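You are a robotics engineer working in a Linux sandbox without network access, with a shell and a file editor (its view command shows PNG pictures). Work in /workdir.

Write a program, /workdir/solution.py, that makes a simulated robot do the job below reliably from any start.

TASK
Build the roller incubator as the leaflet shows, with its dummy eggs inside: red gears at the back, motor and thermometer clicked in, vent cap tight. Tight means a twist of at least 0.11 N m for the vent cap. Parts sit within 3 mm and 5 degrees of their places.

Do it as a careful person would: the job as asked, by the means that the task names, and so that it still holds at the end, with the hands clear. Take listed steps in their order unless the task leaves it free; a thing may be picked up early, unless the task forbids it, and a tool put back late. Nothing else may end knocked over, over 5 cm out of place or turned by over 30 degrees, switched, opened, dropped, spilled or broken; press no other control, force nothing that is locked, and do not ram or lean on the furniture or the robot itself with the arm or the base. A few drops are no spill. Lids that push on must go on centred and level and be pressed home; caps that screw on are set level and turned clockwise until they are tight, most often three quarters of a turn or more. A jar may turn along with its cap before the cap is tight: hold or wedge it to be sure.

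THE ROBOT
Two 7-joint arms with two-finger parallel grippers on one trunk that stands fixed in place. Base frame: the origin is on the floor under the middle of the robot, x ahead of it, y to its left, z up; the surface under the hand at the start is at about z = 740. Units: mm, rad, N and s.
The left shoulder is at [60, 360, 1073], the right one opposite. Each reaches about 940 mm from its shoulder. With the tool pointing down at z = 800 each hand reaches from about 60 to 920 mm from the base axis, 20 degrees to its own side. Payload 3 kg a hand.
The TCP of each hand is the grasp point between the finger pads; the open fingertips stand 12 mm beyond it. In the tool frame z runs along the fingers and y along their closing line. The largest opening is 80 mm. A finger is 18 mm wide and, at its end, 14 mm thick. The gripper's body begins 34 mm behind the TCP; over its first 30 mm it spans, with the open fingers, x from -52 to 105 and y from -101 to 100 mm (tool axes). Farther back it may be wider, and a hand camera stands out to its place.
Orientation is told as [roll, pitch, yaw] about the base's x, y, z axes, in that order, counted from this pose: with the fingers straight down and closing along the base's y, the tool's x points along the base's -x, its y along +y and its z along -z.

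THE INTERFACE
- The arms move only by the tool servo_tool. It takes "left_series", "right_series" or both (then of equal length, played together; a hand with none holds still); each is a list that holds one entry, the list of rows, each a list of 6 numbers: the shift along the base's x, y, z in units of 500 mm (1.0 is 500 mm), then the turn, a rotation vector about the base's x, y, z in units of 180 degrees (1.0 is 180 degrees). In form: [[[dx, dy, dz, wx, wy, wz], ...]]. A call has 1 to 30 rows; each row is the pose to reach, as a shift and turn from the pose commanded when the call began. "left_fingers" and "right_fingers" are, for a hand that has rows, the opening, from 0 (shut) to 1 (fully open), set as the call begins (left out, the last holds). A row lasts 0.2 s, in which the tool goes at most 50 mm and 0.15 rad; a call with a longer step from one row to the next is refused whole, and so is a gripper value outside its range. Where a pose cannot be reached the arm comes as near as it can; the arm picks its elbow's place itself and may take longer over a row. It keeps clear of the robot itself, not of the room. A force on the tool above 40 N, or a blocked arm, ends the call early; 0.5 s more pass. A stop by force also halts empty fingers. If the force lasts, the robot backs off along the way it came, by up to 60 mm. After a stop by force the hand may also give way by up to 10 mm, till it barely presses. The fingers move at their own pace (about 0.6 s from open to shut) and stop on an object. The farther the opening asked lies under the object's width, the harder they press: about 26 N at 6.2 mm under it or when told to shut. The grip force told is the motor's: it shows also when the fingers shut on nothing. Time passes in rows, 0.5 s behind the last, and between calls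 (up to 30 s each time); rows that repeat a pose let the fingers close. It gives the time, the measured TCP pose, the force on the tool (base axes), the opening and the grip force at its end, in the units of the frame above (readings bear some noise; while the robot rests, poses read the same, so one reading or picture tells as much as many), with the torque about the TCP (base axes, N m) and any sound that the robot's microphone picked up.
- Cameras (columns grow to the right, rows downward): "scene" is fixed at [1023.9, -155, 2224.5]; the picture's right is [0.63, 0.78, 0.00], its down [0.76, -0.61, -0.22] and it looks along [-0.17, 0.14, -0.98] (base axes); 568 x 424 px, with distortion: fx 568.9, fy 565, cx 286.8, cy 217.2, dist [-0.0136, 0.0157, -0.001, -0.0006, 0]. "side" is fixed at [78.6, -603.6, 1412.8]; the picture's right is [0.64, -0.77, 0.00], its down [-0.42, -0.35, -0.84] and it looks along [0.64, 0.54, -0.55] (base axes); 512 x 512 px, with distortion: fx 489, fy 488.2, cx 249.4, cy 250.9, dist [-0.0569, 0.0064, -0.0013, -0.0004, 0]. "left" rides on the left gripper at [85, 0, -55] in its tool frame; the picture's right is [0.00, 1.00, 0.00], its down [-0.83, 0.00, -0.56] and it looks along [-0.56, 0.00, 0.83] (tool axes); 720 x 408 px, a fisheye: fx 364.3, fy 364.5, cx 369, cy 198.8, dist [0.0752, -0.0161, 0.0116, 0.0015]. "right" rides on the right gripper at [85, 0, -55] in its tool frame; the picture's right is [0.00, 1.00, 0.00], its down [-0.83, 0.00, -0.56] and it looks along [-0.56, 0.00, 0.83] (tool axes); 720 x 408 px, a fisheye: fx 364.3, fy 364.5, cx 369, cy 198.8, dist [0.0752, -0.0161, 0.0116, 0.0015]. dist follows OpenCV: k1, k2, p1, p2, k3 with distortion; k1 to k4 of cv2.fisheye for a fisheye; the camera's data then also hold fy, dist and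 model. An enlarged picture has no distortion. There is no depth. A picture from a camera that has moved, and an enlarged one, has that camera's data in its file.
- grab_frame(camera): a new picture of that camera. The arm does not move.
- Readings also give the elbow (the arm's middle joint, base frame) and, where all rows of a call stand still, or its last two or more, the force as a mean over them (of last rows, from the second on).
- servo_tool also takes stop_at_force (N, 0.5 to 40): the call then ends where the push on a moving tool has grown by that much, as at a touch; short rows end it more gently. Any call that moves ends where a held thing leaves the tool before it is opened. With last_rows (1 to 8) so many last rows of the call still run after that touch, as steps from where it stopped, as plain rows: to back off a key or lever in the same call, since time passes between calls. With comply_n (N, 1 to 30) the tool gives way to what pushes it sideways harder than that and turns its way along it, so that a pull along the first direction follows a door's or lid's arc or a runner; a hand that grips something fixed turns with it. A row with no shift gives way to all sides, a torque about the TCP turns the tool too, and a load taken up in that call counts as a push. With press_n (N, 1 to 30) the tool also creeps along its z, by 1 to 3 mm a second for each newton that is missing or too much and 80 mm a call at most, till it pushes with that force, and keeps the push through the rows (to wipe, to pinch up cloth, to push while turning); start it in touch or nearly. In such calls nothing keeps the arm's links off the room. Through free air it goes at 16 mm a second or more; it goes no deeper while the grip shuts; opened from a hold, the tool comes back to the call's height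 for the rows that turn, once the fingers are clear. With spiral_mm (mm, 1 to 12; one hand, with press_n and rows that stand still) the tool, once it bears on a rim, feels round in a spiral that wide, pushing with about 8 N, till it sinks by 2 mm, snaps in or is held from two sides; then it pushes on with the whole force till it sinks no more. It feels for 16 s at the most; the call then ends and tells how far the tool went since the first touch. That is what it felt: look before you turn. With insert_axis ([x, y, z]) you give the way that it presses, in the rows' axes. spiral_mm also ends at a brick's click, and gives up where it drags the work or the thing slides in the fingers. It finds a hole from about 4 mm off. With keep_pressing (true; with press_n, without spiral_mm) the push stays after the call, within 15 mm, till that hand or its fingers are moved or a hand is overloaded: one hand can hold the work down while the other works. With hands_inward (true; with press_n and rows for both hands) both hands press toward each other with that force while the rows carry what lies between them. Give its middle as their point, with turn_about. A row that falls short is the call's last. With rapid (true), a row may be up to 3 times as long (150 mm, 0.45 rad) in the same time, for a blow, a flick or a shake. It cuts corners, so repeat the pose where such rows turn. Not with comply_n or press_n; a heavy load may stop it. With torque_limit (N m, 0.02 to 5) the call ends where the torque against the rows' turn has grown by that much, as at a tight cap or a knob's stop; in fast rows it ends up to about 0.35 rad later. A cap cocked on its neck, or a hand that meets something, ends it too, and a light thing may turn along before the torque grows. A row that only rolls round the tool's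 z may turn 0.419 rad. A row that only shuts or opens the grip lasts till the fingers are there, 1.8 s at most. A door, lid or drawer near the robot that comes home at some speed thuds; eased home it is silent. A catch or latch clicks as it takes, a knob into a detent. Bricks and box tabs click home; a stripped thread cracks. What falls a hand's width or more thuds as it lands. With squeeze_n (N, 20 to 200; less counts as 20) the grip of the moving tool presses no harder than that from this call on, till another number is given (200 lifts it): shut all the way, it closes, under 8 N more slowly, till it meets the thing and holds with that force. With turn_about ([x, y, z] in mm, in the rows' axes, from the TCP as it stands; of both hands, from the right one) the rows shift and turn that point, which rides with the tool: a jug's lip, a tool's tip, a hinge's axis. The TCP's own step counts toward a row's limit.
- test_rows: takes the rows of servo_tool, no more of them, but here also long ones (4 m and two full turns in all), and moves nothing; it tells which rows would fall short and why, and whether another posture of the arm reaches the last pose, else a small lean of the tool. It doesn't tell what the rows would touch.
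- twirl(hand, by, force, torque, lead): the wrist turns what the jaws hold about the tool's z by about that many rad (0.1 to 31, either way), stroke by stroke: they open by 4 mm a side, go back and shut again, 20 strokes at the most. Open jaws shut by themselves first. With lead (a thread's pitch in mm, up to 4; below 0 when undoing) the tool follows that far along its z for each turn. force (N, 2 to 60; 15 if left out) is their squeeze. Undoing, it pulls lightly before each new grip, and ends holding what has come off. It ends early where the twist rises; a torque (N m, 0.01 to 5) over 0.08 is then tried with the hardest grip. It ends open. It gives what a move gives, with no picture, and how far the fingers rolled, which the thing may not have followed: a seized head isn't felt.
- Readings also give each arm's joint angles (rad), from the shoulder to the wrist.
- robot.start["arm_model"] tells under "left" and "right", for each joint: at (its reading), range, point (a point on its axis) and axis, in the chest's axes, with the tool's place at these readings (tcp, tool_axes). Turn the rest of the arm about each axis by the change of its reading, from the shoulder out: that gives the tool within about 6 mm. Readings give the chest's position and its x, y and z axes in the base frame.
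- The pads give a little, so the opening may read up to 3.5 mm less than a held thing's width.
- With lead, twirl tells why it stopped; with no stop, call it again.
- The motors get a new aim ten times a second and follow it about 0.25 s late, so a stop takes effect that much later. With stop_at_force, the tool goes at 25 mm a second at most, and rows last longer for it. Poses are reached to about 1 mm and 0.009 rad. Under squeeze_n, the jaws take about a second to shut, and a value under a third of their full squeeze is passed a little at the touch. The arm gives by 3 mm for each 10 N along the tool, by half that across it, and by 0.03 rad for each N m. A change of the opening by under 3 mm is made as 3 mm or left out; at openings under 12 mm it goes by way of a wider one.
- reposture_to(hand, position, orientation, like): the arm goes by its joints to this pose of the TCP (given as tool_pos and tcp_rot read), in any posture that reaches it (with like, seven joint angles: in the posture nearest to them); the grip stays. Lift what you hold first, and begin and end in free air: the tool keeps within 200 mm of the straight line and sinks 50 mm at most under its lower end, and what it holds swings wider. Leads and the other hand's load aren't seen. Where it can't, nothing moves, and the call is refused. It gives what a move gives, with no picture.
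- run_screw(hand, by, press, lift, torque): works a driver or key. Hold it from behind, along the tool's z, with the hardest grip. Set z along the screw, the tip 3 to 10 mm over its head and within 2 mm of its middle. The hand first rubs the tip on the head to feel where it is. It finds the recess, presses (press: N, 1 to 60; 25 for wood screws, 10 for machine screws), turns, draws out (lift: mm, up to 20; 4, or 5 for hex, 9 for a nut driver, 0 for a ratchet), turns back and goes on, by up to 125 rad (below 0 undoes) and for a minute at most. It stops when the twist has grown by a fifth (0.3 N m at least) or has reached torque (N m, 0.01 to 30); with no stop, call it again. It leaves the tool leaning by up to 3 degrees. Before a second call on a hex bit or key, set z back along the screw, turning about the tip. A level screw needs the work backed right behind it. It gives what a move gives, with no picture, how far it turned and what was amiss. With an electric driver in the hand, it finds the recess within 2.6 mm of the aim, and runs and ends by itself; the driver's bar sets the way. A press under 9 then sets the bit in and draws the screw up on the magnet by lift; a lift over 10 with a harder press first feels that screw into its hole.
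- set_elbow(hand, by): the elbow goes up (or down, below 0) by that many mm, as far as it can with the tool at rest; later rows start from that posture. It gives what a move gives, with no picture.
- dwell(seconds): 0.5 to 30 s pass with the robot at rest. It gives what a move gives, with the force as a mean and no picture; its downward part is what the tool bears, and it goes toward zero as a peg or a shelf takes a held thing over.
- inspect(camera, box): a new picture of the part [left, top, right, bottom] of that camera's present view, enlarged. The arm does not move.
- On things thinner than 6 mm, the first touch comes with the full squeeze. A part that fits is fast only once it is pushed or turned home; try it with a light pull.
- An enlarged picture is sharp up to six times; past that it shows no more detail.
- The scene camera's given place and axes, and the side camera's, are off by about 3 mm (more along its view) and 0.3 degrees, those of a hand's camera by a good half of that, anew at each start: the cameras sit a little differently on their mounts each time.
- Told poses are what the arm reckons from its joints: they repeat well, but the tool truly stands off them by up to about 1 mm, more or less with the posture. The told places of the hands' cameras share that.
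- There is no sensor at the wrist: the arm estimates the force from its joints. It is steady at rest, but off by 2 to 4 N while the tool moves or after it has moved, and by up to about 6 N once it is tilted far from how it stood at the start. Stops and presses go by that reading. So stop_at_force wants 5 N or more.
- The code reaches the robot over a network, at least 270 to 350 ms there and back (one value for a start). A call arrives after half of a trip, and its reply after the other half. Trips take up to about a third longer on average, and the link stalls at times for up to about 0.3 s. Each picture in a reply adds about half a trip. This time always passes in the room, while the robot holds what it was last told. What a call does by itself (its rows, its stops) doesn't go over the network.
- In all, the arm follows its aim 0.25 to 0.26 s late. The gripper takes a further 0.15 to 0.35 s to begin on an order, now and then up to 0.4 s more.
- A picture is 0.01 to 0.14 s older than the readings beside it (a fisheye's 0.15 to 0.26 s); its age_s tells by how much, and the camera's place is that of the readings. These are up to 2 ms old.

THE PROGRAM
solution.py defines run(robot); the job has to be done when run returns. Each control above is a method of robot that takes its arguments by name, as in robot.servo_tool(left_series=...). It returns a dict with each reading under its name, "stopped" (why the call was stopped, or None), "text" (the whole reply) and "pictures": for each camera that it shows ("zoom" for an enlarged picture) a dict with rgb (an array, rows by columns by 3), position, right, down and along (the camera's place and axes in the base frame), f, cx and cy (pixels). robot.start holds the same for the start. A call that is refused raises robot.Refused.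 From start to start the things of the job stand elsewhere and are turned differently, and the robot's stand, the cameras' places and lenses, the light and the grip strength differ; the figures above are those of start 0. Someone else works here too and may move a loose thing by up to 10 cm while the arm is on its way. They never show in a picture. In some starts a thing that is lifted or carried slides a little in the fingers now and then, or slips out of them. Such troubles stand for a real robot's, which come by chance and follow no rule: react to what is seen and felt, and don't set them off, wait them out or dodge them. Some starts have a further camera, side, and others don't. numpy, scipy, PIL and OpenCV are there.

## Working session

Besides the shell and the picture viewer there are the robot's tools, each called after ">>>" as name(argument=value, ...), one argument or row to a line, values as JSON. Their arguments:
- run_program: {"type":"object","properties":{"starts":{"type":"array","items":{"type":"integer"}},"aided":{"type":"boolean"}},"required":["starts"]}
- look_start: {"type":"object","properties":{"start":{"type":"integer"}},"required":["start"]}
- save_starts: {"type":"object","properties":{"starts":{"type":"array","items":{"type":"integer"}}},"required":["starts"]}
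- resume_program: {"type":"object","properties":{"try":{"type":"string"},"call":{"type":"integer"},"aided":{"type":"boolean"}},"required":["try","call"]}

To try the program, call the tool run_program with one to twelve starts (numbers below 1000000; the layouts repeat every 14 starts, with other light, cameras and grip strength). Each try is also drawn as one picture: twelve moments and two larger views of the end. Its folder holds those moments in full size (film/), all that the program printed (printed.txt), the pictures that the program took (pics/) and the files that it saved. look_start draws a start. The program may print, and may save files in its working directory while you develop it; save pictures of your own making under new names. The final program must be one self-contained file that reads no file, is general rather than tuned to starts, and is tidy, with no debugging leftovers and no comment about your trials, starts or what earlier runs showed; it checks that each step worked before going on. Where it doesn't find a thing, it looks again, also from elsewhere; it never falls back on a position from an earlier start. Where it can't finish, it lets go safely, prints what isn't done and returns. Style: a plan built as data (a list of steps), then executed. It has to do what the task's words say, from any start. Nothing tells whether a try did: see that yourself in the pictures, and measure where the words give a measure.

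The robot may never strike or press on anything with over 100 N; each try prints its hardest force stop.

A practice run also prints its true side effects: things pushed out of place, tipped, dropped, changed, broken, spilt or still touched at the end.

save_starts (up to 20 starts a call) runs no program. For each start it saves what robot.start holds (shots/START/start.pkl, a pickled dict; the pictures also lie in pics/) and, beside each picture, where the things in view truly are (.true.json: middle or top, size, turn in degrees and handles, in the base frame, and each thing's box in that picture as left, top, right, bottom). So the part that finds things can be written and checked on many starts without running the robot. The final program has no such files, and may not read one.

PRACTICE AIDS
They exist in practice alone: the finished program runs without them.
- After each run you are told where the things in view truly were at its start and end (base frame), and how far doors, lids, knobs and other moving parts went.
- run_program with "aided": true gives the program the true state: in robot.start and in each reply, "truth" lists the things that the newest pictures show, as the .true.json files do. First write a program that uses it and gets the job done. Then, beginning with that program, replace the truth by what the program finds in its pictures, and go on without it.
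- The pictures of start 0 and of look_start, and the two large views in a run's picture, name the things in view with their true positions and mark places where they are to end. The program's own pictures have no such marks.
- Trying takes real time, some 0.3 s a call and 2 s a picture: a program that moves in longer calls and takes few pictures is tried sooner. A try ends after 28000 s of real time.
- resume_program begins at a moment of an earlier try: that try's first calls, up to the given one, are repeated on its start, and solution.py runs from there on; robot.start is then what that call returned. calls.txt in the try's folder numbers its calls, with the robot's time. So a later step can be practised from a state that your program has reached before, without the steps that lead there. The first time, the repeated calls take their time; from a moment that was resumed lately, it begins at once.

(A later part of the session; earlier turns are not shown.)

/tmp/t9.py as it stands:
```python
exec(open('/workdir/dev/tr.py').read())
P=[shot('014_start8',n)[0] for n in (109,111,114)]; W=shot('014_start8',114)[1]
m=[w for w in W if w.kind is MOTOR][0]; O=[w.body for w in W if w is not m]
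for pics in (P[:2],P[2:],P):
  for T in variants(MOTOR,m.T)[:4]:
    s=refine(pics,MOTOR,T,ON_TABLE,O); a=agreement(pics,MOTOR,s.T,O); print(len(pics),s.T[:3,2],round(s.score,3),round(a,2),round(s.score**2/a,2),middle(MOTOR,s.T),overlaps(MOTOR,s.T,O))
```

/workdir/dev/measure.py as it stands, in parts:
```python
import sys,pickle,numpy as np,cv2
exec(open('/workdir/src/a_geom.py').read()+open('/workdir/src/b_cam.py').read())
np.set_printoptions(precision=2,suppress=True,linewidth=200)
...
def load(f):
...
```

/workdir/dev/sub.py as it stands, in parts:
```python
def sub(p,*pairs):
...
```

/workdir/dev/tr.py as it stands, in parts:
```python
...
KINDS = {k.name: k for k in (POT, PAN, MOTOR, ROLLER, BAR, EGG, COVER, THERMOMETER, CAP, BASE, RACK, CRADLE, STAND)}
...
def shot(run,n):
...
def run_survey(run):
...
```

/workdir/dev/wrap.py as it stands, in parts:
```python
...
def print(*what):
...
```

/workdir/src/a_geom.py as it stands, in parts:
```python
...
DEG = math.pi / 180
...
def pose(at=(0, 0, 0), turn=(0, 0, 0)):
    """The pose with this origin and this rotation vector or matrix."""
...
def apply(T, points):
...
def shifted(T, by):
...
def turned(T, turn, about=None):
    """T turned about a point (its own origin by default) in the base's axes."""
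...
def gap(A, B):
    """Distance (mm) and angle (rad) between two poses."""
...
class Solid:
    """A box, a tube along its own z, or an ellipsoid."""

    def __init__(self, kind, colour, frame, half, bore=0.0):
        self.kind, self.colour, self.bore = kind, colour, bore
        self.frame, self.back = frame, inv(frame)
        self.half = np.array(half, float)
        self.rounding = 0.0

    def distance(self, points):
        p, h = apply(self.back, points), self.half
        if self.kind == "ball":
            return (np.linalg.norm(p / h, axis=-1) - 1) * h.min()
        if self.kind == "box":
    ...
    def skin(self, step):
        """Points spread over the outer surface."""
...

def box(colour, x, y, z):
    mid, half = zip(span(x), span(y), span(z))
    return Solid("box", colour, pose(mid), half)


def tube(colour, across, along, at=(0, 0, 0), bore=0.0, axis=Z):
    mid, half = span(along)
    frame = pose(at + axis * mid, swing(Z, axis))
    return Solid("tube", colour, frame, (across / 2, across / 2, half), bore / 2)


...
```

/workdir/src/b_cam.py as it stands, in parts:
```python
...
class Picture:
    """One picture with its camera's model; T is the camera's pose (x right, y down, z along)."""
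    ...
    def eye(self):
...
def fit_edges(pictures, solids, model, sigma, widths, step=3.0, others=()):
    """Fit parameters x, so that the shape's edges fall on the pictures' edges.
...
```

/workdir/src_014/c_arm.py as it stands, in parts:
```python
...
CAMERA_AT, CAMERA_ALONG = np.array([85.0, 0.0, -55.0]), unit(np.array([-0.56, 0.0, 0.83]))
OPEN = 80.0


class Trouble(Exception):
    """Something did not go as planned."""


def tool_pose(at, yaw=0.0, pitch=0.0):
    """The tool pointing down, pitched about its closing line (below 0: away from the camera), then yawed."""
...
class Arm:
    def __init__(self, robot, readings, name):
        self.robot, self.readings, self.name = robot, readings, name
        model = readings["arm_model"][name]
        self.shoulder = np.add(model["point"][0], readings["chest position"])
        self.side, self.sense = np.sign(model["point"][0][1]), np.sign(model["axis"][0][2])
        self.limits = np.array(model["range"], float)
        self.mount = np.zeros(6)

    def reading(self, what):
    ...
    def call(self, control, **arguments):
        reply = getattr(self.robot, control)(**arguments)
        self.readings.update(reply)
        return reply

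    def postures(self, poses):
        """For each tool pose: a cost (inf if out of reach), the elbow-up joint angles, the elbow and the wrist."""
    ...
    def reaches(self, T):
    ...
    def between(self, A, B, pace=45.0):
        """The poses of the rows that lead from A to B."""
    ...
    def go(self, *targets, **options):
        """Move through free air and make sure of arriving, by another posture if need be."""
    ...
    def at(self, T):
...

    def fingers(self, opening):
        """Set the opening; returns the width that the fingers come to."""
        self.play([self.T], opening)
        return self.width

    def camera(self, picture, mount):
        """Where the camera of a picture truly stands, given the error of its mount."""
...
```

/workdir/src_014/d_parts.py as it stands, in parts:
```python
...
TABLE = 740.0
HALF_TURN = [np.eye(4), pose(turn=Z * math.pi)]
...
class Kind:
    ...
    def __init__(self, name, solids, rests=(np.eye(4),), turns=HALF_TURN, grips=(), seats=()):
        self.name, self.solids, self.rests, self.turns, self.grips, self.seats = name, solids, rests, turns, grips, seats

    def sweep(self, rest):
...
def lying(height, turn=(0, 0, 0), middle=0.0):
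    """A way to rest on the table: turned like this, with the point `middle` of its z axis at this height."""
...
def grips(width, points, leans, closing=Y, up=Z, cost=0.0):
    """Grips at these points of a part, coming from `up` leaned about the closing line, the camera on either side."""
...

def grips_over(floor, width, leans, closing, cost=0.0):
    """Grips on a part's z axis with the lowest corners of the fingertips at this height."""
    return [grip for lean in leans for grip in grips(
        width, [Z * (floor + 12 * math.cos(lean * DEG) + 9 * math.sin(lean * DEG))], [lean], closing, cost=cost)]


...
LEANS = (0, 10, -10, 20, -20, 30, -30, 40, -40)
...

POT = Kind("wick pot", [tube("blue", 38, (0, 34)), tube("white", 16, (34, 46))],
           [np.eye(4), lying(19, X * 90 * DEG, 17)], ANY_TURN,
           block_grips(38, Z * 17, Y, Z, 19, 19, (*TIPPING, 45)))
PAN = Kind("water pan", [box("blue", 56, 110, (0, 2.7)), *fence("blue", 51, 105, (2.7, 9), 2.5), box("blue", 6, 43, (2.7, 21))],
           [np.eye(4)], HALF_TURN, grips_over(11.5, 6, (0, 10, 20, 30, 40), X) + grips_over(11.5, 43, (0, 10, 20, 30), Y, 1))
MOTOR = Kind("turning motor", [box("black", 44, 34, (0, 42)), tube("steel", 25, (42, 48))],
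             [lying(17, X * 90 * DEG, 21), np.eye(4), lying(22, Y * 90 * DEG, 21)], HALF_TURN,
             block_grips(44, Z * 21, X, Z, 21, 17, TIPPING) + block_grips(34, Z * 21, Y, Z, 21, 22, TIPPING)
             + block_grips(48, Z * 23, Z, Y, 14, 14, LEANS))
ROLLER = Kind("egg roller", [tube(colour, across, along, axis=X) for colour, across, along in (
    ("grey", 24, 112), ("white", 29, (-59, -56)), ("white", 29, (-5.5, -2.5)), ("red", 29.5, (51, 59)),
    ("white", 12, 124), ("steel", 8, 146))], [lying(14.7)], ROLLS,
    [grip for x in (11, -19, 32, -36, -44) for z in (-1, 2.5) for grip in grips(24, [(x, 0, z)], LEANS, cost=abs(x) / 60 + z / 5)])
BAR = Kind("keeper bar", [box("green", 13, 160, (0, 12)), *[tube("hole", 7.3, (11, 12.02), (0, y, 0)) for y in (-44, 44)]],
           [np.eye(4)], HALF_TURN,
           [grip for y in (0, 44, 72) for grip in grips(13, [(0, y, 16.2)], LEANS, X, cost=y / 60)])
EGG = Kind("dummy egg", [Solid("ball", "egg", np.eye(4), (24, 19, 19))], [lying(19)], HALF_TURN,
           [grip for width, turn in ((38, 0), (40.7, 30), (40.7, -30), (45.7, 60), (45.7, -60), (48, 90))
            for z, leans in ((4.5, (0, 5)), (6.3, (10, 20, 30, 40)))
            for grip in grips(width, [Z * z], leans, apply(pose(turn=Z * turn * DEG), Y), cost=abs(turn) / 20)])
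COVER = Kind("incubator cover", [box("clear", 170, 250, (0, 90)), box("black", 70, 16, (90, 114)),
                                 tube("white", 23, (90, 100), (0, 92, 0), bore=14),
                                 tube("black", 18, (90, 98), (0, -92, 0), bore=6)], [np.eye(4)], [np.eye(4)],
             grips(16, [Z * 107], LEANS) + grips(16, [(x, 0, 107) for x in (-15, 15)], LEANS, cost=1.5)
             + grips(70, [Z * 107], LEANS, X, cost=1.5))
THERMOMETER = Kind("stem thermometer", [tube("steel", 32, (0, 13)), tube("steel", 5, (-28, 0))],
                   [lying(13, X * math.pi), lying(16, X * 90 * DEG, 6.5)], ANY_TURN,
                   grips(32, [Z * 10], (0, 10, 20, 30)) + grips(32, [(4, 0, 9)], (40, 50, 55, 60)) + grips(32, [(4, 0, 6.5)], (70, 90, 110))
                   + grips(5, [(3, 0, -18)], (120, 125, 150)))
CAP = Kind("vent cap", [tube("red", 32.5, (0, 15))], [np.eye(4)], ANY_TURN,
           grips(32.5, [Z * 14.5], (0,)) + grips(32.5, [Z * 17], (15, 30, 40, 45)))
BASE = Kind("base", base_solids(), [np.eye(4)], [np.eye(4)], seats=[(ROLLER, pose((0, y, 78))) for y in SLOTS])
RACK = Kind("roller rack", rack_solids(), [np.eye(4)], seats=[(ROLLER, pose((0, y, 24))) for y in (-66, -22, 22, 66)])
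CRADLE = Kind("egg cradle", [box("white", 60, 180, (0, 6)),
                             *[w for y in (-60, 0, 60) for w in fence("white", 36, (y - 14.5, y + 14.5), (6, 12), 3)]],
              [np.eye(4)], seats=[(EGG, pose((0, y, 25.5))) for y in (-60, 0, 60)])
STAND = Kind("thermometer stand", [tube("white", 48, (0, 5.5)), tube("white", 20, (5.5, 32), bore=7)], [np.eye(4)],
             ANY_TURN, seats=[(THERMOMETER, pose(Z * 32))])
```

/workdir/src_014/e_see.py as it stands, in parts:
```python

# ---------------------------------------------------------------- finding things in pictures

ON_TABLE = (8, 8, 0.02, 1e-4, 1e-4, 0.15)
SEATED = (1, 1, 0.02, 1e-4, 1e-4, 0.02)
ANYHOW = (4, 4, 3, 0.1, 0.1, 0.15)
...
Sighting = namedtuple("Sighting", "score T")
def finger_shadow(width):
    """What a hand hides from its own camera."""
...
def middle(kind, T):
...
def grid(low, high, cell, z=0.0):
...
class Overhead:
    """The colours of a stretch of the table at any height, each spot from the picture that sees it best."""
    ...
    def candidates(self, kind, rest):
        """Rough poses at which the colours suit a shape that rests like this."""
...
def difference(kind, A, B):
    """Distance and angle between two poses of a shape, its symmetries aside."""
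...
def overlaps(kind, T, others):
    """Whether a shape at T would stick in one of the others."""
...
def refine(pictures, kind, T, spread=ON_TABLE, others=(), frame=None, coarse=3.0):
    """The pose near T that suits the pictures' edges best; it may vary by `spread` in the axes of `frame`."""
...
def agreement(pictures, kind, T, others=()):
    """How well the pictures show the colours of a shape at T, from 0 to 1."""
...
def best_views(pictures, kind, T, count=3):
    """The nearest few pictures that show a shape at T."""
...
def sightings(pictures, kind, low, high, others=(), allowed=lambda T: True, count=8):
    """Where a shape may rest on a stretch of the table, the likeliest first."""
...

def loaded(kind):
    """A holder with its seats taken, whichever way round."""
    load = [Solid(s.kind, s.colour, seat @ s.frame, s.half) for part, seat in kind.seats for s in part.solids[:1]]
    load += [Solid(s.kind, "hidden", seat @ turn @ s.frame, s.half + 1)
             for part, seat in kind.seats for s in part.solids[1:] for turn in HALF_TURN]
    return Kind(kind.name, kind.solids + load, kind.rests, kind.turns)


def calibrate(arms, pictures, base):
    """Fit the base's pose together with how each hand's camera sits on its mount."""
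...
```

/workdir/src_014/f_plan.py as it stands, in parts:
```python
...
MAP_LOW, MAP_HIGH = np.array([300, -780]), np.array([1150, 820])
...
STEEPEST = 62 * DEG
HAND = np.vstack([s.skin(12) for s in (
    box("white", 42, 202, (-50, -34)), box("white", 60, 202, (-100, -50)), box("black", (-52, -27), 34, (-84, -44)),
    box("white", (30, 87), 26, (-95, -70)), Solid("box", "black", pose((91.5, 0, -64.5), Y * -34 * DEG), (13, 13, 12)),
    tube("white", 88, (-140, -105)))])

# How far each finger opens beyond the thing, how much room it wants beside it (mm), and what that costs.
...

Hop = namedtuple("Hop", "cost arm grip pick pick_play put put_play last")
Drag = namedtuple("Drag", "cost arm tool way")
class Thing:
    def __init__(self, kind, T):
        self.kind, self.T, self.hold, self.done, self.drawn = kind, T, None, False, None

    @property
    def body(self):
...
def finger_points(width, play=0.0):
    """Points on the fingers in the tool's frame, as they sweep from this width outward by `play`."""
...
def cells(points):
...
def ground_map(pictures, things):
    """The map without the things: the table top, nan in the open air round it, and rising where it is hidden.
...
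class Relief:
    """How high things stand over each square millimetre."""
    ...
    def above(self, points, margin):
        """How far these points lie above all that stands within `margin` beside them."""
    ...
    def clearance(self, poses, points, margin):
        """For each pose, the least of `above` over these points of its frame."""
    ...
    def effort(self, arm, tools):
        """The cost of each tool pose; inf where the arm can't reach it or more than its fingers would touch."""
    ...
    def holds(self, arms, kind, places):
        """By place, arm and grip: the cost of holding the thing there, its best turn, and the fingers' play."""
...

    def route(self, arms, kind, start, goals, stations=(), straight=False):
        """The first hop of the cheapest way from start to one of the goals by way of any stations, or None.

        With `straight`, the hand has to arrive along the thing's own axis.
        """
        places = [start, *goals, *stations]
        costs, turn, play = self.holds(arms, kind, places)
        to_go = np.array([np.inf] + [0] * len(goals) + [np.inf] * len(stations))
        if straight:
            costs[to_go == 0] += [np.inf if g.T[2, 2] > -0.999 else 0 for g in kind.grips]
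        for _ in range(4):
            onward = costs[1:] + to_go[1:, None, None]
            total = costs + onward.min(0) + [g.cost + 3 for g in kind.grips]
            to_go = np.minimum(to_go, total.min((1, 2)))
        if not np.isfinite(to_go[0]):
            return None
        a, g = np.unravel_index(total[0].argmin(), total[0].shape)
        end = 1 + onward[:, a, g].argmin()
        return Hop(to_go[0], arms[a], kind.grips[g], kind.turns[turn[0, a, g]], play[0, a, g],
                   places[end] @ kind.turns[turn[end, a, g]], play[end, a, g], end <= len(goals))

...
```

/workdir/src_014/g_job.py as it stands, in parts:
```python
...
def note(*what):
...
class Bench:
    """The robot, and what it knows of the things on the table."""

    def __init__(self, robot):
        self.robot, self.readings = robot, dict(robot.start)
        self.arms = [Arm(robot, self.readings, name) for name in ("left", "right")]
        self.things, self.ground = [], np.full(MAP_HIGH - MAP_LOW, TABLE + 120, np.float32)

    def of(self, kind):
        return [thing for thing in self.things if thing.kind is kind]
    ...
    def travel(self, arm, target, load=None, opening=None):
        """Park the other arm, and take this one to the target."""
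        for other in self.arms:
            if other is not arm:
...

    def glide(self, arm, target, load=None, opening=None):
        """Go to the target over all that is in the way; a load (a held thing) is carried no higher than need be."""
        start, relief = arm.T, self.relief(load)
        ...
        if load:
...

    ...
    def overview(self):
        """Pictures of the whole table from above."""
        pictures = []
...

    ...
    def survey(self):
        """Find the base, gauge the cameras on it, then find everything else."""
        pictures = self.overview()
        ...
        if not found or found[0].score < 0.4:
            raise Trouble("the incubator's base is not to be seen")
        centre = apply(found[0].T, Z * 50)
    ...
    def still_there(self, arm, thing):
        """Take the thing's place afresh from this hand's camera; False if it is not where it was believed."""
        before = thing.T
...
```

```bash
cd /workdir && export OMP_NUM_THREADS=1 OPENBLAS_NUM_THREADS=1 && cat > /tmp/t11.py <<'E'
exec(open('/workdir/dev/tr.py').read())
import re
D=[]
for run in ('014_start5','014_start11','014_start3','014_start7','014_start9'):
    log=open(f'runs/{run}/log.txt').read()
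    ns=[int(m[1]) for m in re.finditer(r'(?m)^\s*(\d+)\s+sees incubator cover (0\.[6-9])',log)]
    for n in ns:
        p,W=shot(run,n); t=[w for w in W if w.kind is COVER][0]; o=[o for o in p.truth if 'cover' in o['name']]
        if o: D.append((p,t.T,[w.body for w in W if w is not t],np.array(o[0]['centre']),run,n))
def test(tag):
    v=[];e=[]
    for p,T,O,c,run,n in D:
        s=refine([p],COVER,T,ON_TABLE,O); v.append(s.score**2/agreement([p],COVER,s.T,O)); e.append((c-s.T[:3,3])[:2])
    e=np.array(e); print(tag,round(np.mean(v),3),'rms',np.sqrt((e**2).mean(0)),'max',np.abs(e).max(0),flush=True); return e
print(len(D))
if __name__=='__main__':
  for r in (0,3,3.5,4,4.5,5):
    COVER.solids[1].rounding=r; test(r)
  COVER.solids[1].rounding=4
  for r in (0.5,1,1.5):
    COVER.solids[2].rounding=COVER.solids[3].rounding=r; test(('small',r))
  COVER.solids[2].rounding=COVER.solids[3].rounding=0.5
  for lo,hi in ((91,114),(92,114),(90,113),(90,115)):
    for r in (3,4):
      COVER.solids[1]=box('black',70,16,(lo,hi)); COVER.solids[1].rounding=r; test((lo,hi,r))
E
python3 /tmp/t11.py
```

```text
15
0 0.537 rms [1.65 0.67] max [2.85 1.25]
3 0.743 rms [0.36 0.31] max [0.72 0.75]
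3.5 0.76 rms [0.35 0.31] max [0.67 0.75]
4 0.764 rms [0.35 0.31] max [0.62 0.75]
4.5 0.756 rms [0.36 0.32] max [0.64 0.75]
5 0.729 rms [0.39 0.33] max [0.65 0.75]
('small', 0.5) 0.765 rms [0.34 0.31] max [0.61 0.75]
('small', 1) 0.757 rms [0.34 0.31] max [0.61 0.74]
('small', 1.5) 0.744 rms [0.33 0.31] max [0.61 0.74]
(91, 114, 3) 0.751 rms [0.47 0.32] max [0.77 0.76]
(91, 114, 4) 0.739 rms [0.48 0.32] max [0.87 0.76]
(92, 114, 3) 0.701 rms [0.58 0.33] max [1.2  0.76]
(92, 114, 4) 0.695 rms [0.39 0.31] max [0.72 0.75]
(90, 113, 3) 0.746 rms [0.67 0.36] max [1.39 0.74]
(90, 113, 4) 0.69 rms [0.52 0.33] max [1.15 0.73]
(90, 115, 3) 0.627 rms [0.71 0.63] max [1.79 1.83]
(90, 115, 4) 0.71 rms [0.57 0.35] max [1.28 0.76]
```

```bash
cd /workdir && export OMP_NUM_THREADS=1 OPENBLAS_NUM_THREADS=1 && cat > /tmp/t12.py <<'E'
exec(open('/workdir/dev/tr.py').read())
D=[run_survey(r) for r in ('014_start5','014_start11')]
def test(tag):
    out=[]
    for arms,P,T in D:
        Q=P[4:]
        x,share=fit_edges(Q,BASE.solids,lambda x,p:(T@pose((x[0],x[1],0),Z*x[2]),p.arm.camera(p,p.arm.mount+x[3+6*arms.index(p.arm):][:6])),[5,5,0.05]+[0.4,0.4,0.4,0.0008,0.0008,0.0008]*2,(0.7,0.5,0.4),5.0)
        out.append((round(share,3),T[:2,3]+x[:2]))
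    print(tag,out,flush=True)
test(0)
S=BASE.solids
for name,idx,rs in (('body',[0],(1,2,3,4)),('rim',range(1,5),(0.5,1,1.5)),('fences',range(5,14),(0.5,1)),('rails',range(15,len(S)),(0.5,1))):
    for r in rs:
        for i in idx: S[i].rounding=r
        test((name,r))
    for i in idx: S[i].rounding=0
E
python3 /tmp/t12.py
```

```text
0 [(0.663, array([763.04,  45.  ])), (0.656, array([763.05,  -4.48]))]
('body', 1) [(0.662, array([763.01,  44.99])), (0.656, array([763.01,  -4.48]))]
('body', 2) [(0.661, array([762.98,  44.99])), (0.655, array([762.98,  -4.48]))]
('body', 3) [(0.658, array([762.95,  44.99])), (0.653, array([762.95,  -4.47]))]
('body', 4) [(0.654, array([762.94,  44.99])), (0.65, array([762.92,  -4.46]))]
('rim', 0.5) [(0.661, array([763.04,  45.  ])), (0.654, array([763.07,  -4.47]))]
('rim', 1) [(0.658, array([763.05,  45.  ])), (0.649, array([763.08,  -4.47]))]
('rim', 1.5) [(0.653, array([763.06,  45.01])), (0.644, array([763.1 ,  -4.47]))]
('fences', 0.5) [(0.659, array([763.05,  44.99])), (0.654, array([763.05,  -4.48]))]
('fences', 1) [(0.654, array([763.06,  44.99])), (0.648, array([763.05,  -4.48]))]
('rails', 0.5) [(0.662, array([763.05,  45.  ])), (0.656, array([763.07,  -4.48]))]
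('rails', 1) [(0.658, array([763.05,  45.01])), (0.653, array([763.08,  -4.47]))]
```

```bash
cd /workdir && export OMP_NUM_THREADS=1 OPENBLAS_NUM_THREADS=1 && python3 - <<'E'
exec(open('/workdir/dev/sub.py').read())
sub('src/a_geom.py',('''    """A box, a tube along its own z, or an ellipsoid."""

    def __init__(self, kind, colour, frame, half, bore=0.0):
        self.kind, self.colour, self.bore = kind, colour, bore
''','''    """A box, a tube along its own z, or an ellipsoid; its creases may be rounded."""

    def __init__(self, kind, colour, frame, half, bore=0.0, rounding=0.0):
        self.kind, self.colour, self.bore, self.rounding = kind, colour, bore, rounding
'''),('''        self.rounding = 0.0
''',''),('''def box(colour, x, y, z):''','''def box(colour, x, y, z, rounding=0.0):'''),
('''    return Solid("box", colour, pose(mid), half)''','''    return Solid("box", colour, pose(mid), half, 0.0, rounding)'''),
('''bore=0.0, axis=Z):''','''bore=0.0, axis=Z, rounding=0.0):'''),('''half), bore / 2)''','''half), bore / 2, rounding)'''))
sub('src/f_plan.py',('''HAND = np.vstack([s.skin(12) for s in (
    box("white", 42, 202, (-50, -34)), box("white", 60, 202, (-100, -50)), box("black", (-52, -27), 34, (-84, -44)),
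    box("white", (30, 87), 26, (-95, -70)), Solid("box", "black", pose((91.5, 0, -64.5), Y * -34 * DEG), (13, 13, 12)),
    tube("white", 88, (-140, -105)))])
''',''))
sub('src/c_arm.py',('''OPEN = 80.0
''','''OPEN = 80.0
HAND = np.vstack([s.skin(12) for s in (
    box("white", 42, 202, (-50, -34)), box("white", 60, 202, (-100, -50)), box("black", (-52, -27), 34, (-84, -44)),
    box("white", (30, 87), 26, (-95, -70)), Solid("box", "black", pose((91.5, 0, -64.5), Y * -34 * DEG), (13, 13, 12)),
    tube("white", 88, (-140, -105)))])
'''))
sub('src/d_parts.py',('''        self.name, self.solids, self.rests, self.turns, self.grips, self.seats = name, solids, rests, turns, grips, seats
''','''        self.name, self.solids, self.rests, self.turns, self.seats = name, solids, rests, turns, seats
        self.grips = [grip for grip in grips if min(s.distance(apply(grip.T, HAND)).min() for s in solids) > 2]
'''),('tube("blue", 38, (0, 34))','tube("blue", 38, (0, 34), rounding=1.2)'),
('box("black", 44, 34, (0, 42)), tube("steel", 25, (42, 48))','box("black", 44, 34, (0, 42), 2.3), tube("steel", 25, (42, 48), rounding=0.5)'),
('box("black", 70, 16, (90, 114))','box("black", 70, 16, (90, 114), 3.7)'),
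('tube("steel", 32, (0, 13))','tube("steel", 32, (0, 13), rounding=1)'),('tube("red", 32.5, (0, 15))','tube("red", 32.5, (0, 15), rounding=1.5)'),
('''[lying(17, X * 90 * DEG, 21), np.eye(4), lying(22, Y * 90 * DEG, 21)]''','''[lying(17, X * 90 * DEG, 21), np.eye(4), lying(22, Y * 90 * DEG, 21), lying(48, X * math.pi)]'''))
E
python3 /tmp/t9.py; python3 - <<'E'
exec(open('/workdir/dev/tr.py').read())
print({k:len(v.grips) for k,v in KINDS.items()})
exec(''.join(open(f).read() for f in sorted(glob.glob('/workdir/src_014/*.py'))))
print({k.name:len(k.grips) for k in (POT, PAN, MOTOR, ROLLER, BAR, EGG, COVER, THERMOMETER, CAP)})
E
```

```text
2 [-0.17 -0.99 -0.  ] 0.55 0.57 0.53 [ 606.58 -156.47  757.  ] False
2 [ 0.99 -0.17 -0.  ] 0.739 0.94 0.58 [ 606.13 -154.61  757.  ] False
2 [0.16 0.99 0.  ] 0.77 0.94 0.63 [ 606.67 -156.26  757.  ] False
2 [-0.98  0.18 -0.  ] 0.476 0.49 0.47 [ 606.23 -154.6   757.  ] False
1 [-0.17 -0.99 -0.  ] 0.722 0.78 0.67 [ 606.6  -155.2   756.99] False
1 [ 0.98 -0.18  0.  ] 0.608 0.67 0.55 [ 605.87 -153.79  757.01] False
1 [ 0.17  0.99 -0.  ] 0.836 0.93 0.75 [ 606.6  -155.23  756.99] False
1 [-0.98  0.18 -0.  ] 0.449 0.49 0.41 [ 605.9  -153.8   757.01] False
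3 [-0.19 -0.98  0.  ] 0.54 0.55 0.53 [ 606.51 -155.73  756.97] False
3 [ 0.98 -0.18  0.  ] 0.707 0.89 0.56 [ 606.12 -154.33  756.99] False
3 [ 0.18  0.98 -0.  ] 0.772 0.94 0.63 [ 606.52 -155.56  756.97] False
3 [-0.98  0.18 -0.  ] 0.437 0.44 0.44 [ 606.27 -154.39  756.99] False
{'wick pot': 34, 'water pan': 18, 'turning motor': 82, 'egg roller': 144, 'keeper bar': 50, 'dummy egg': 72, 'incubator cover': 68, 'stem thermometer': 28, 'vent cap': 10, 'base': 0, 'roller rack': 0, 'egg cradle': 0, 'thermometer stand': 0}
{'wick pot': 34, 'water pan': 18, 'turning motor': 82, 'egg roller': 180, 'keeper bar': 54, 'dummy egg': 72, 'incubator cover': 72, 'stem thermometer': 28, 'vent cap': 10}
```

```bash
cd /workdir && export OMP_NUM_THREADS=1 OPENBLAS_NUM_THREADS=1 && python3 - <<'E'
exec(open('/workdir/dev/sub.py').read())
sub('src/d_parts.py',('''def grips_over(floor, width, leans, closing, cost=0.0):
    """Grips on a part's z axis with the lowest corners of the fingertips at this height."""
    return [grip for lean in leans for grip in grips(
        width, [Z * (floor + 12 * math.cos(lean * DEG) + 9 * math.sin(lean * DEG))], [lean], closing, cost=cost)]
''','''def grips_over(floor, width, leans, closing, cost=0.0):
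    """Grips with the lowest corners of the fingertips level with the point `floor`, and the TCP over it."""
    return [grip for lean in leans for grip in grips(
        width, [floor + Z * (12 * math.cos(lean * DEG) + 9 * abs(math.sin(lean * DEG)))], [lean], closing, cost=cost)]
'''),('grips_over(11.5, 6,','grips_over(Z * 11.5, 6,'),('grips_over(11.5, 43,','grips_over(Z * 11.5, 43,'),
('''[grip for y in (0, 44, 72) for grip in grips(13, [(0, y, 16.2)], LEANS, X, cost=y / 60)])''',
'''[grip for y in (0, 44, 72) for z in (1.5, 4.2) for grip in grips_over(Y * y + Z * z, 13, LEANS, X, y / 60 + z / 3)])'''))
sub('src/e_see.py',('''def loaded(kind):''','''def sightings_askew(pictures, kind, low, high, others, highest):
    """Where a shape may lie on other things, or lean on them, up to this far over the table."""
    view, found = Overhead(pictures, low, high, ()), []
    rough = [s for rest in kind.rests for up in np.arange(0, highest + 6, 12) for s in view.candidates(kind, shifted(rest, Z * up))]
    reach = kind.solids[0].half.max()
    for _, T in distinct(kind, rough, 10, lambda T: not overlaps(kind, T, others)):
        across = np.cross(Z, (T @ kind.solids[0].frame)[:3, kind.solids[0].half.argmax()])
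        tilts = [across * a * DEG for a in (0, 8, -8, 17, -17)] if reach > 40 else [0.35 * way for way in (0 * X, X, -X, Y, -Y)]
        found += [refine(pictures, kind, turned(T, tilt, middle(kind, T)), ANYHOW, others, coarse=4) for tilt in tilts]
    flips = [T @ pose(middle(kind, np.eye(4)), axis * math.pi) @ pose(-middle(kind, np.eye(4)))
             for _, T in distinct(kind, found, 2) for axis in (0 * X, X, Y, Z)]
    found += [refine(pictures, kind, T, ANYHOW, others) for T in flips]
    return distinct(kind, found, 4, lambda T: not overlaps(kind, T, others))


def loaded(kind):'''))
sub('src/f_plan.py',('''Hop = namedtuple("Hop", "cost arm grip pick pick_play put put_play last")''','''Hop = namedtuple("Hop", "cost arm grip choice pick pick_play put put_play last")'''),
('''        self.kind, self.T, self.hold, self.done, self.drawn = kind, T, None, False, None
''','''        self.kind, self.T, self.hold, self.done, self.drawn = kind, T, None, False, None
        self.setbacks = np.zeros((2, len(kind.grips)))
'''),
('''    def route(self, arms, kind, start, goals, stations=(), straight=False):
        """The first hop of the cheapest way from start to one of the goals by way of any stations, or None.''','''    def route(self, arms, thing, goals, stations=(), straight=False):
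        """The first hop of the thing's cheapest way to one of the goals by way of any stations, or None.'''),
('''        places = [start, *goals, *stations]
        costs, turn, play = self.holds(arms, kind, places)
''','''        kind, places = thing.kind, [thing.T, *goals, *stations]
        costs, turn, play = self.holds(arms, kind, places)
        costs[0] += 4 * thing.setbacks
'''),('''arms[a], kind.grips[g], kind.turns[turn[0, a, g]]''','''arms[a], kind.grips[g], (a, g), kind.turns[turn[0, a, g]]'''))
sub('src/c_arm.py',('''        self.readings.update(reply)
        return reply
''','''        self.readings.update(reply)
        self.clicks += any(sound in reply["text"] for sound in ("snap", "click"))
        return reply
'''),('''        self.mount = np.zeros(6)
''','''        self.mount, self.clicks = np.zeros(6), 0
'''),('''    def fingers(self, opening):''','''    def feel(self, force):
        """Feel round for an opening below, and push down into it with this force."""
        self.play([self.T] * 3, press_n=force, spiral_mm=4, insert_axis=[0, 0, -1])

    def fingers(self, opening):'''))
E
cat > src/g_bench.py <<'E'


# ---------------------------------------------------------------- moving about and looking

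HOVER = 70.0
SURE, LIKELY = 0.62, 0.5
SEARCH_LOW, SEARCH_HIGH = np.array([520, -680]), np.array([1080, 780])
SLANTED, STEEP = (5, 15, -5, -15, -25), (30, 20)


class Bench:
    """The robot, and what it knows of the things on the table."""

    def __init__(self, robot):
        self.robot, self.readings = robot, dict(robot.start)
        self.arms = [Arm(robot, self.readings, name) for name in ("left", "right")]
        self.things, self.ground = [], np.full(MAP_HIGH - MAP_LOW, TABLE + 120, np.float32)
        self.sides = itertools.cycle((45, 70, 30))

    def of(self, kind):
        return [thing for thing in self.things if thing.kind is kind]

    def bodies(self, *without):
        return [thing.body for thing in self.things if thing not in without]

    def relief(self, *without):
        return Relief(self.ground, [thing for thing in self.things if thing not in without])

    def park(self, arm):
        place = tool_pose((480, arm.side * 400, 1100))
        if not arm.at(place):
            self.glide(arm, place)

    def travel(self, arm, target, load=None, opening=None):
        """Park the other arm, and take this one to the target."""
        for other in self.arms:
            if other is not arm:
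                self.park(other)
        self.glide(arm, target, load, opening)

    def glide(self, arm, target, load=None, opening=None):
        """Go to the target over all that is in the way; a load (a held thing) is carried no higher than need be."""
        start, relief = arm.T, self.relief(load)
        points = np.vstack([HAND, finger_points(0, 40)])
        lowest = TABLE + min(165, 60 + gap(start, target)[0] / 2)
        if load:
            points, lowest = np.vstack([HAND, finger_points(arm.width), apply(load.hold.T, skin(load.kind, 8))]), TABLE
        ways = []
        for pull in (0, 60, 120, 180):
            bends = [shifted(T, -Z * T[2, 3]) for T in (start, *[shifted(T, -X * pull) for T in (start, target) if pull], target)]
            legs = [arm.between(A, B, 20) for A, B in zip(bends, bends[1:])]
            path, ends = np.array([bends[0]] + sum(legs, [])), np.cumsum([len(leg) for leg in legs])
            need = np.maximum(20 - relief.clearance(path, points, 14), lowest)
            slope = np.linspace(start[2, 3], min(start[2, 3], target[2, 3]) if load else target[2, 3], len(path))
            height, corners = 0, []
            for i, T in enumerate(path):
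                if i in ends or (i and need[i:i + 2].max() > height):
                    corners.append(shifted(T, Z * max(height, slope[i])))
                if need[i:i + 2].max() > height:
                    height = need[i:i + 6].max() if load else need.max()
                    corners.append(shifted(T, Z * max(height, slope[i])))
            path[:, 2, 3] = np.maximum(height, slope)
            ways.append((height + pull * (2 if load else 0.5) + 30 * np.isinf(arm.postures(path)[0]).sum(), corners))
        arm.go(*min(ways, key=lambda way: way[0])[1], target, opening=opening)

    def look(self, arm):
        picture = Picture(self.robot.grab_frame(camera=arm.name)["pictures"][arm.name], [(finger_shadow(arm.width), arm.T)])
        picture.tool, picture.arm = arm.T, arm
        picture.T = arm.camera(picture, arm.mount)
        return picture

    def view(self, arm, point, distance, sides, pitches=SLANTED):
        """A picture of the point from this far off, from the first of these sides and pitches (degrees) that is in reach."""
        heading, relief = math.atan2(*(point - arm.shoulder)[1::-1]), self.relief()
        for far, side, pitch in itertools.product(distance + np.arange(0, 240, 30), sides, pitches):
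            T = tool_pose((0, 0, 0), heading + side * DEG, pitch * DEG)
            T[:3, 3] = point - apply(T, CAMERA_AT + CAMERA_ALONG * far)
            if np.isfinite(relief.effort(arm, shifted(T, -Z * 15)[None])[0]) and arm.reaches(T) \
                    and relief.clearance(T[None], finger_points(0, 40), 14)[0] > 20:
                try:
                    self.travel(arm, T, opening=OPEN)
                except Trouble as trouble:
                    print(f"Looking from short of the place meant, as {trouble}.")
                return [self.look(arm)]
        return []

    def close_views(self, point):
        """Pictures of the point from both sides, not the same as last time, and from above."""
        arm, side = min(self.arms, key=lambda arm: np.linalg.norm(point - arm.shoulder)), next(self.sides)
        return self.view(arm, point, 170, [-side]) + self.view(arm, point, 170, [side]) \
            + self.view(arm, point, 200, (60, 0, 100, -60, -100, 130, -130), STEEP)

    def overview(self):
        """Pictures of the whole table from above."""
        pictures = []
        for arm in self.arms:
            for x, y, opening in ((690, 430, OPEN), (660, 200, 0)):
                self.travel(arm, tool_pose((x, arm.side * y, 1080), 0, 10 * DEG), opening=opening)
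                pictures.append(self.look(arm))
        return pictures

    def search(self, pictures, kind, others, low=SEARCH_LOW, high=SEARCH_HIGH):
        """Sightings of a kind of thing on the bare table."""
        bare, large = Relief(self.ground, []), kind.solids[0].half.max() > 85
        return sightings(pictures, kind, low, high, others, lambda T: large or bare.above(middle(kind, T), 45) > -20)

    def survey(self):
        """Find the base, gauge the cameras on it, then find everything else."""
        for _ in range(2):
            pictures = self.overview()
            found = sightings(pictures, BASE, SEARCH_LOW, SEARCH_HIGH, count=2)
            if found and found[0].score > 0.4:
                break
        else:
            raise Trouble("the incubator's base is not to be seen")
        centre = apply(found[0].T, Z * 50)
        for arm in self.arms[::-1]:
            pictures += [p for side, far in ((-55, 300), (0, 220), (55, 300)) for p in self.view(arm, centre, far, [side])]
        base = calibrate(self.arms, pictures, found[0].T)
        note("base", round(base.score, 2), base.T[:3, 3])
        self.things = [Thing(BASE, base.T)]
        self.ground = ground_map(pictures, self.things)
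        doubtful = []
        for kind in (COVER, RACK, CRADLE, PAN, POT, CAP, BAR, BAR, MOTOR, STAND, THERMOMETER):
            found = self.search(pictures, loaded(kind), self.bodies())
            note(kind.name, [(round(s.score, 2), s.T[:2, 3].round()) for s in found[:2]])
            thing = Thing(kind, found[0].T if found else base.T)
            self.things.append(thing)
            if not found or found[0].score < SURE:
                doubtful.append((thing, [s.T for s in found[:3]]))
            self.note_load(thing, pictures)
        self.ground = ground_map(pictures, self.things)
        for thing, leads in doubtful:
            self.find(thing, leads)

    def note_load(self, holder, pictures):
        """Take note of the parts on a holder's seats, and of which way round each lies."""
        self.things = [thing for thing in self.things if thing.holder is not holder]
        for part, seat in holder.kind.seats:
            turns = [holder.T @ seat @ turn for turn in HALF_TURN]
            fits = [refine(best_views(pictures, part, T), part, T, SEATED, self.bodies(), coarse=1.5) for T in turns]
            self.things.append(Thing(part, max(fits, key=lambda s: s.score).T, holder))

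    def spot(self, thing, lead):
        """Look closely round a pose; returns the best sighting of the thing there, and the pictures."""
        kind, others = loaded(thing.kind), self.bodies(thing, *[t for t in self.things if t.holder is thing])
        point = middle(kind, lead)
        pictures, low, high = self.close_views(point), point[:2] - 130, point[:2] + 130
        found = self.search(pictures, kind, others, low, high) + [refine(pictures, kind, lead, ON_TABLE, others)]
        if max(s.score for s in found) < 0.75 and kind.grips:
            askew = [refine(pictures, kind, shifted(s.T, Z * up), ANYHOW, others, coarse=4) for s in distinct(kind, found, 4) for up in (0, 5)]
            highest = self.relief(thing).height[cells(grid(low, high, 3))].max() - TABLE
            askew += sightings_askew(pictures, kind, low, high, others, min(highest, 135))
            note("  flat", [(round(s.score, 2), s.T[:3, 3].round()) for s in distinct(kind, found, 2)],
                 "askew", [(round(s.score, 2), s.T[:3, 3].round()) for s in distinct(kind, askew, 2)])
            found += [Sighting(s.score - 0.06, s.T) for s in askew]
        return max(found, key=lambda s: s.score), pictures

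    def find(self, thing, leads):
        """Look closely at the leads, then wherever else the whole table hints at the thing."""
        def all_leads():
            yield from leads
            for _ in range(2):
                yield from [s.T for s in self.search(self.overview(), loaded(thing.kind), self.bodies(thing))[:3] if s.score > 0.3]

        best = Sighting(LIKELY, None)
        for lead in all_leads():
            seen, pictures = self.spot(thing, lead)
            note("find", thing.kind.name, round(seen.score, 2), middle(thing.kind, seen.T), seen.T[:3, 2])
            if seen.score > best.score:
                best, thing.T, thing.holder = seen, seen.T, None
                self.note_load(thing, pictures)
                note("  truth", thing)
            if best.score > SURE:
                break
        if best.T is None:
            raise Trouble(f"the {thing.kind.name} is not to be found")

    def still_there(self, arm, thing):
        """Take the thing's place afresh from this hand's camera; False if it is not where it was believed."""
        before = thing.T
        seen = refine([self.look(arm)], thing.kind, before, ON_TABLE, self.bodies(thing))
        far, turn = difference(thing.kind, seen.T, before)
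        note("  sees", thing.kind.name, round(seen.score, 2), seen.T[:3, 3] - before[:3, 3], round(turn / DEG, 1))
        if seen.score < 0.55:
            self.find(thing, [before])
            return np.all(np.less(difference(thing.kind, thing.T, before), (2, 2 * DEG))) and arm.at(picture.tool)
        thing.T = seen.T
        return far < 4 and (turn < 4 * DEG or thing.kind is EGG)
E
```

```text
(no output)
```

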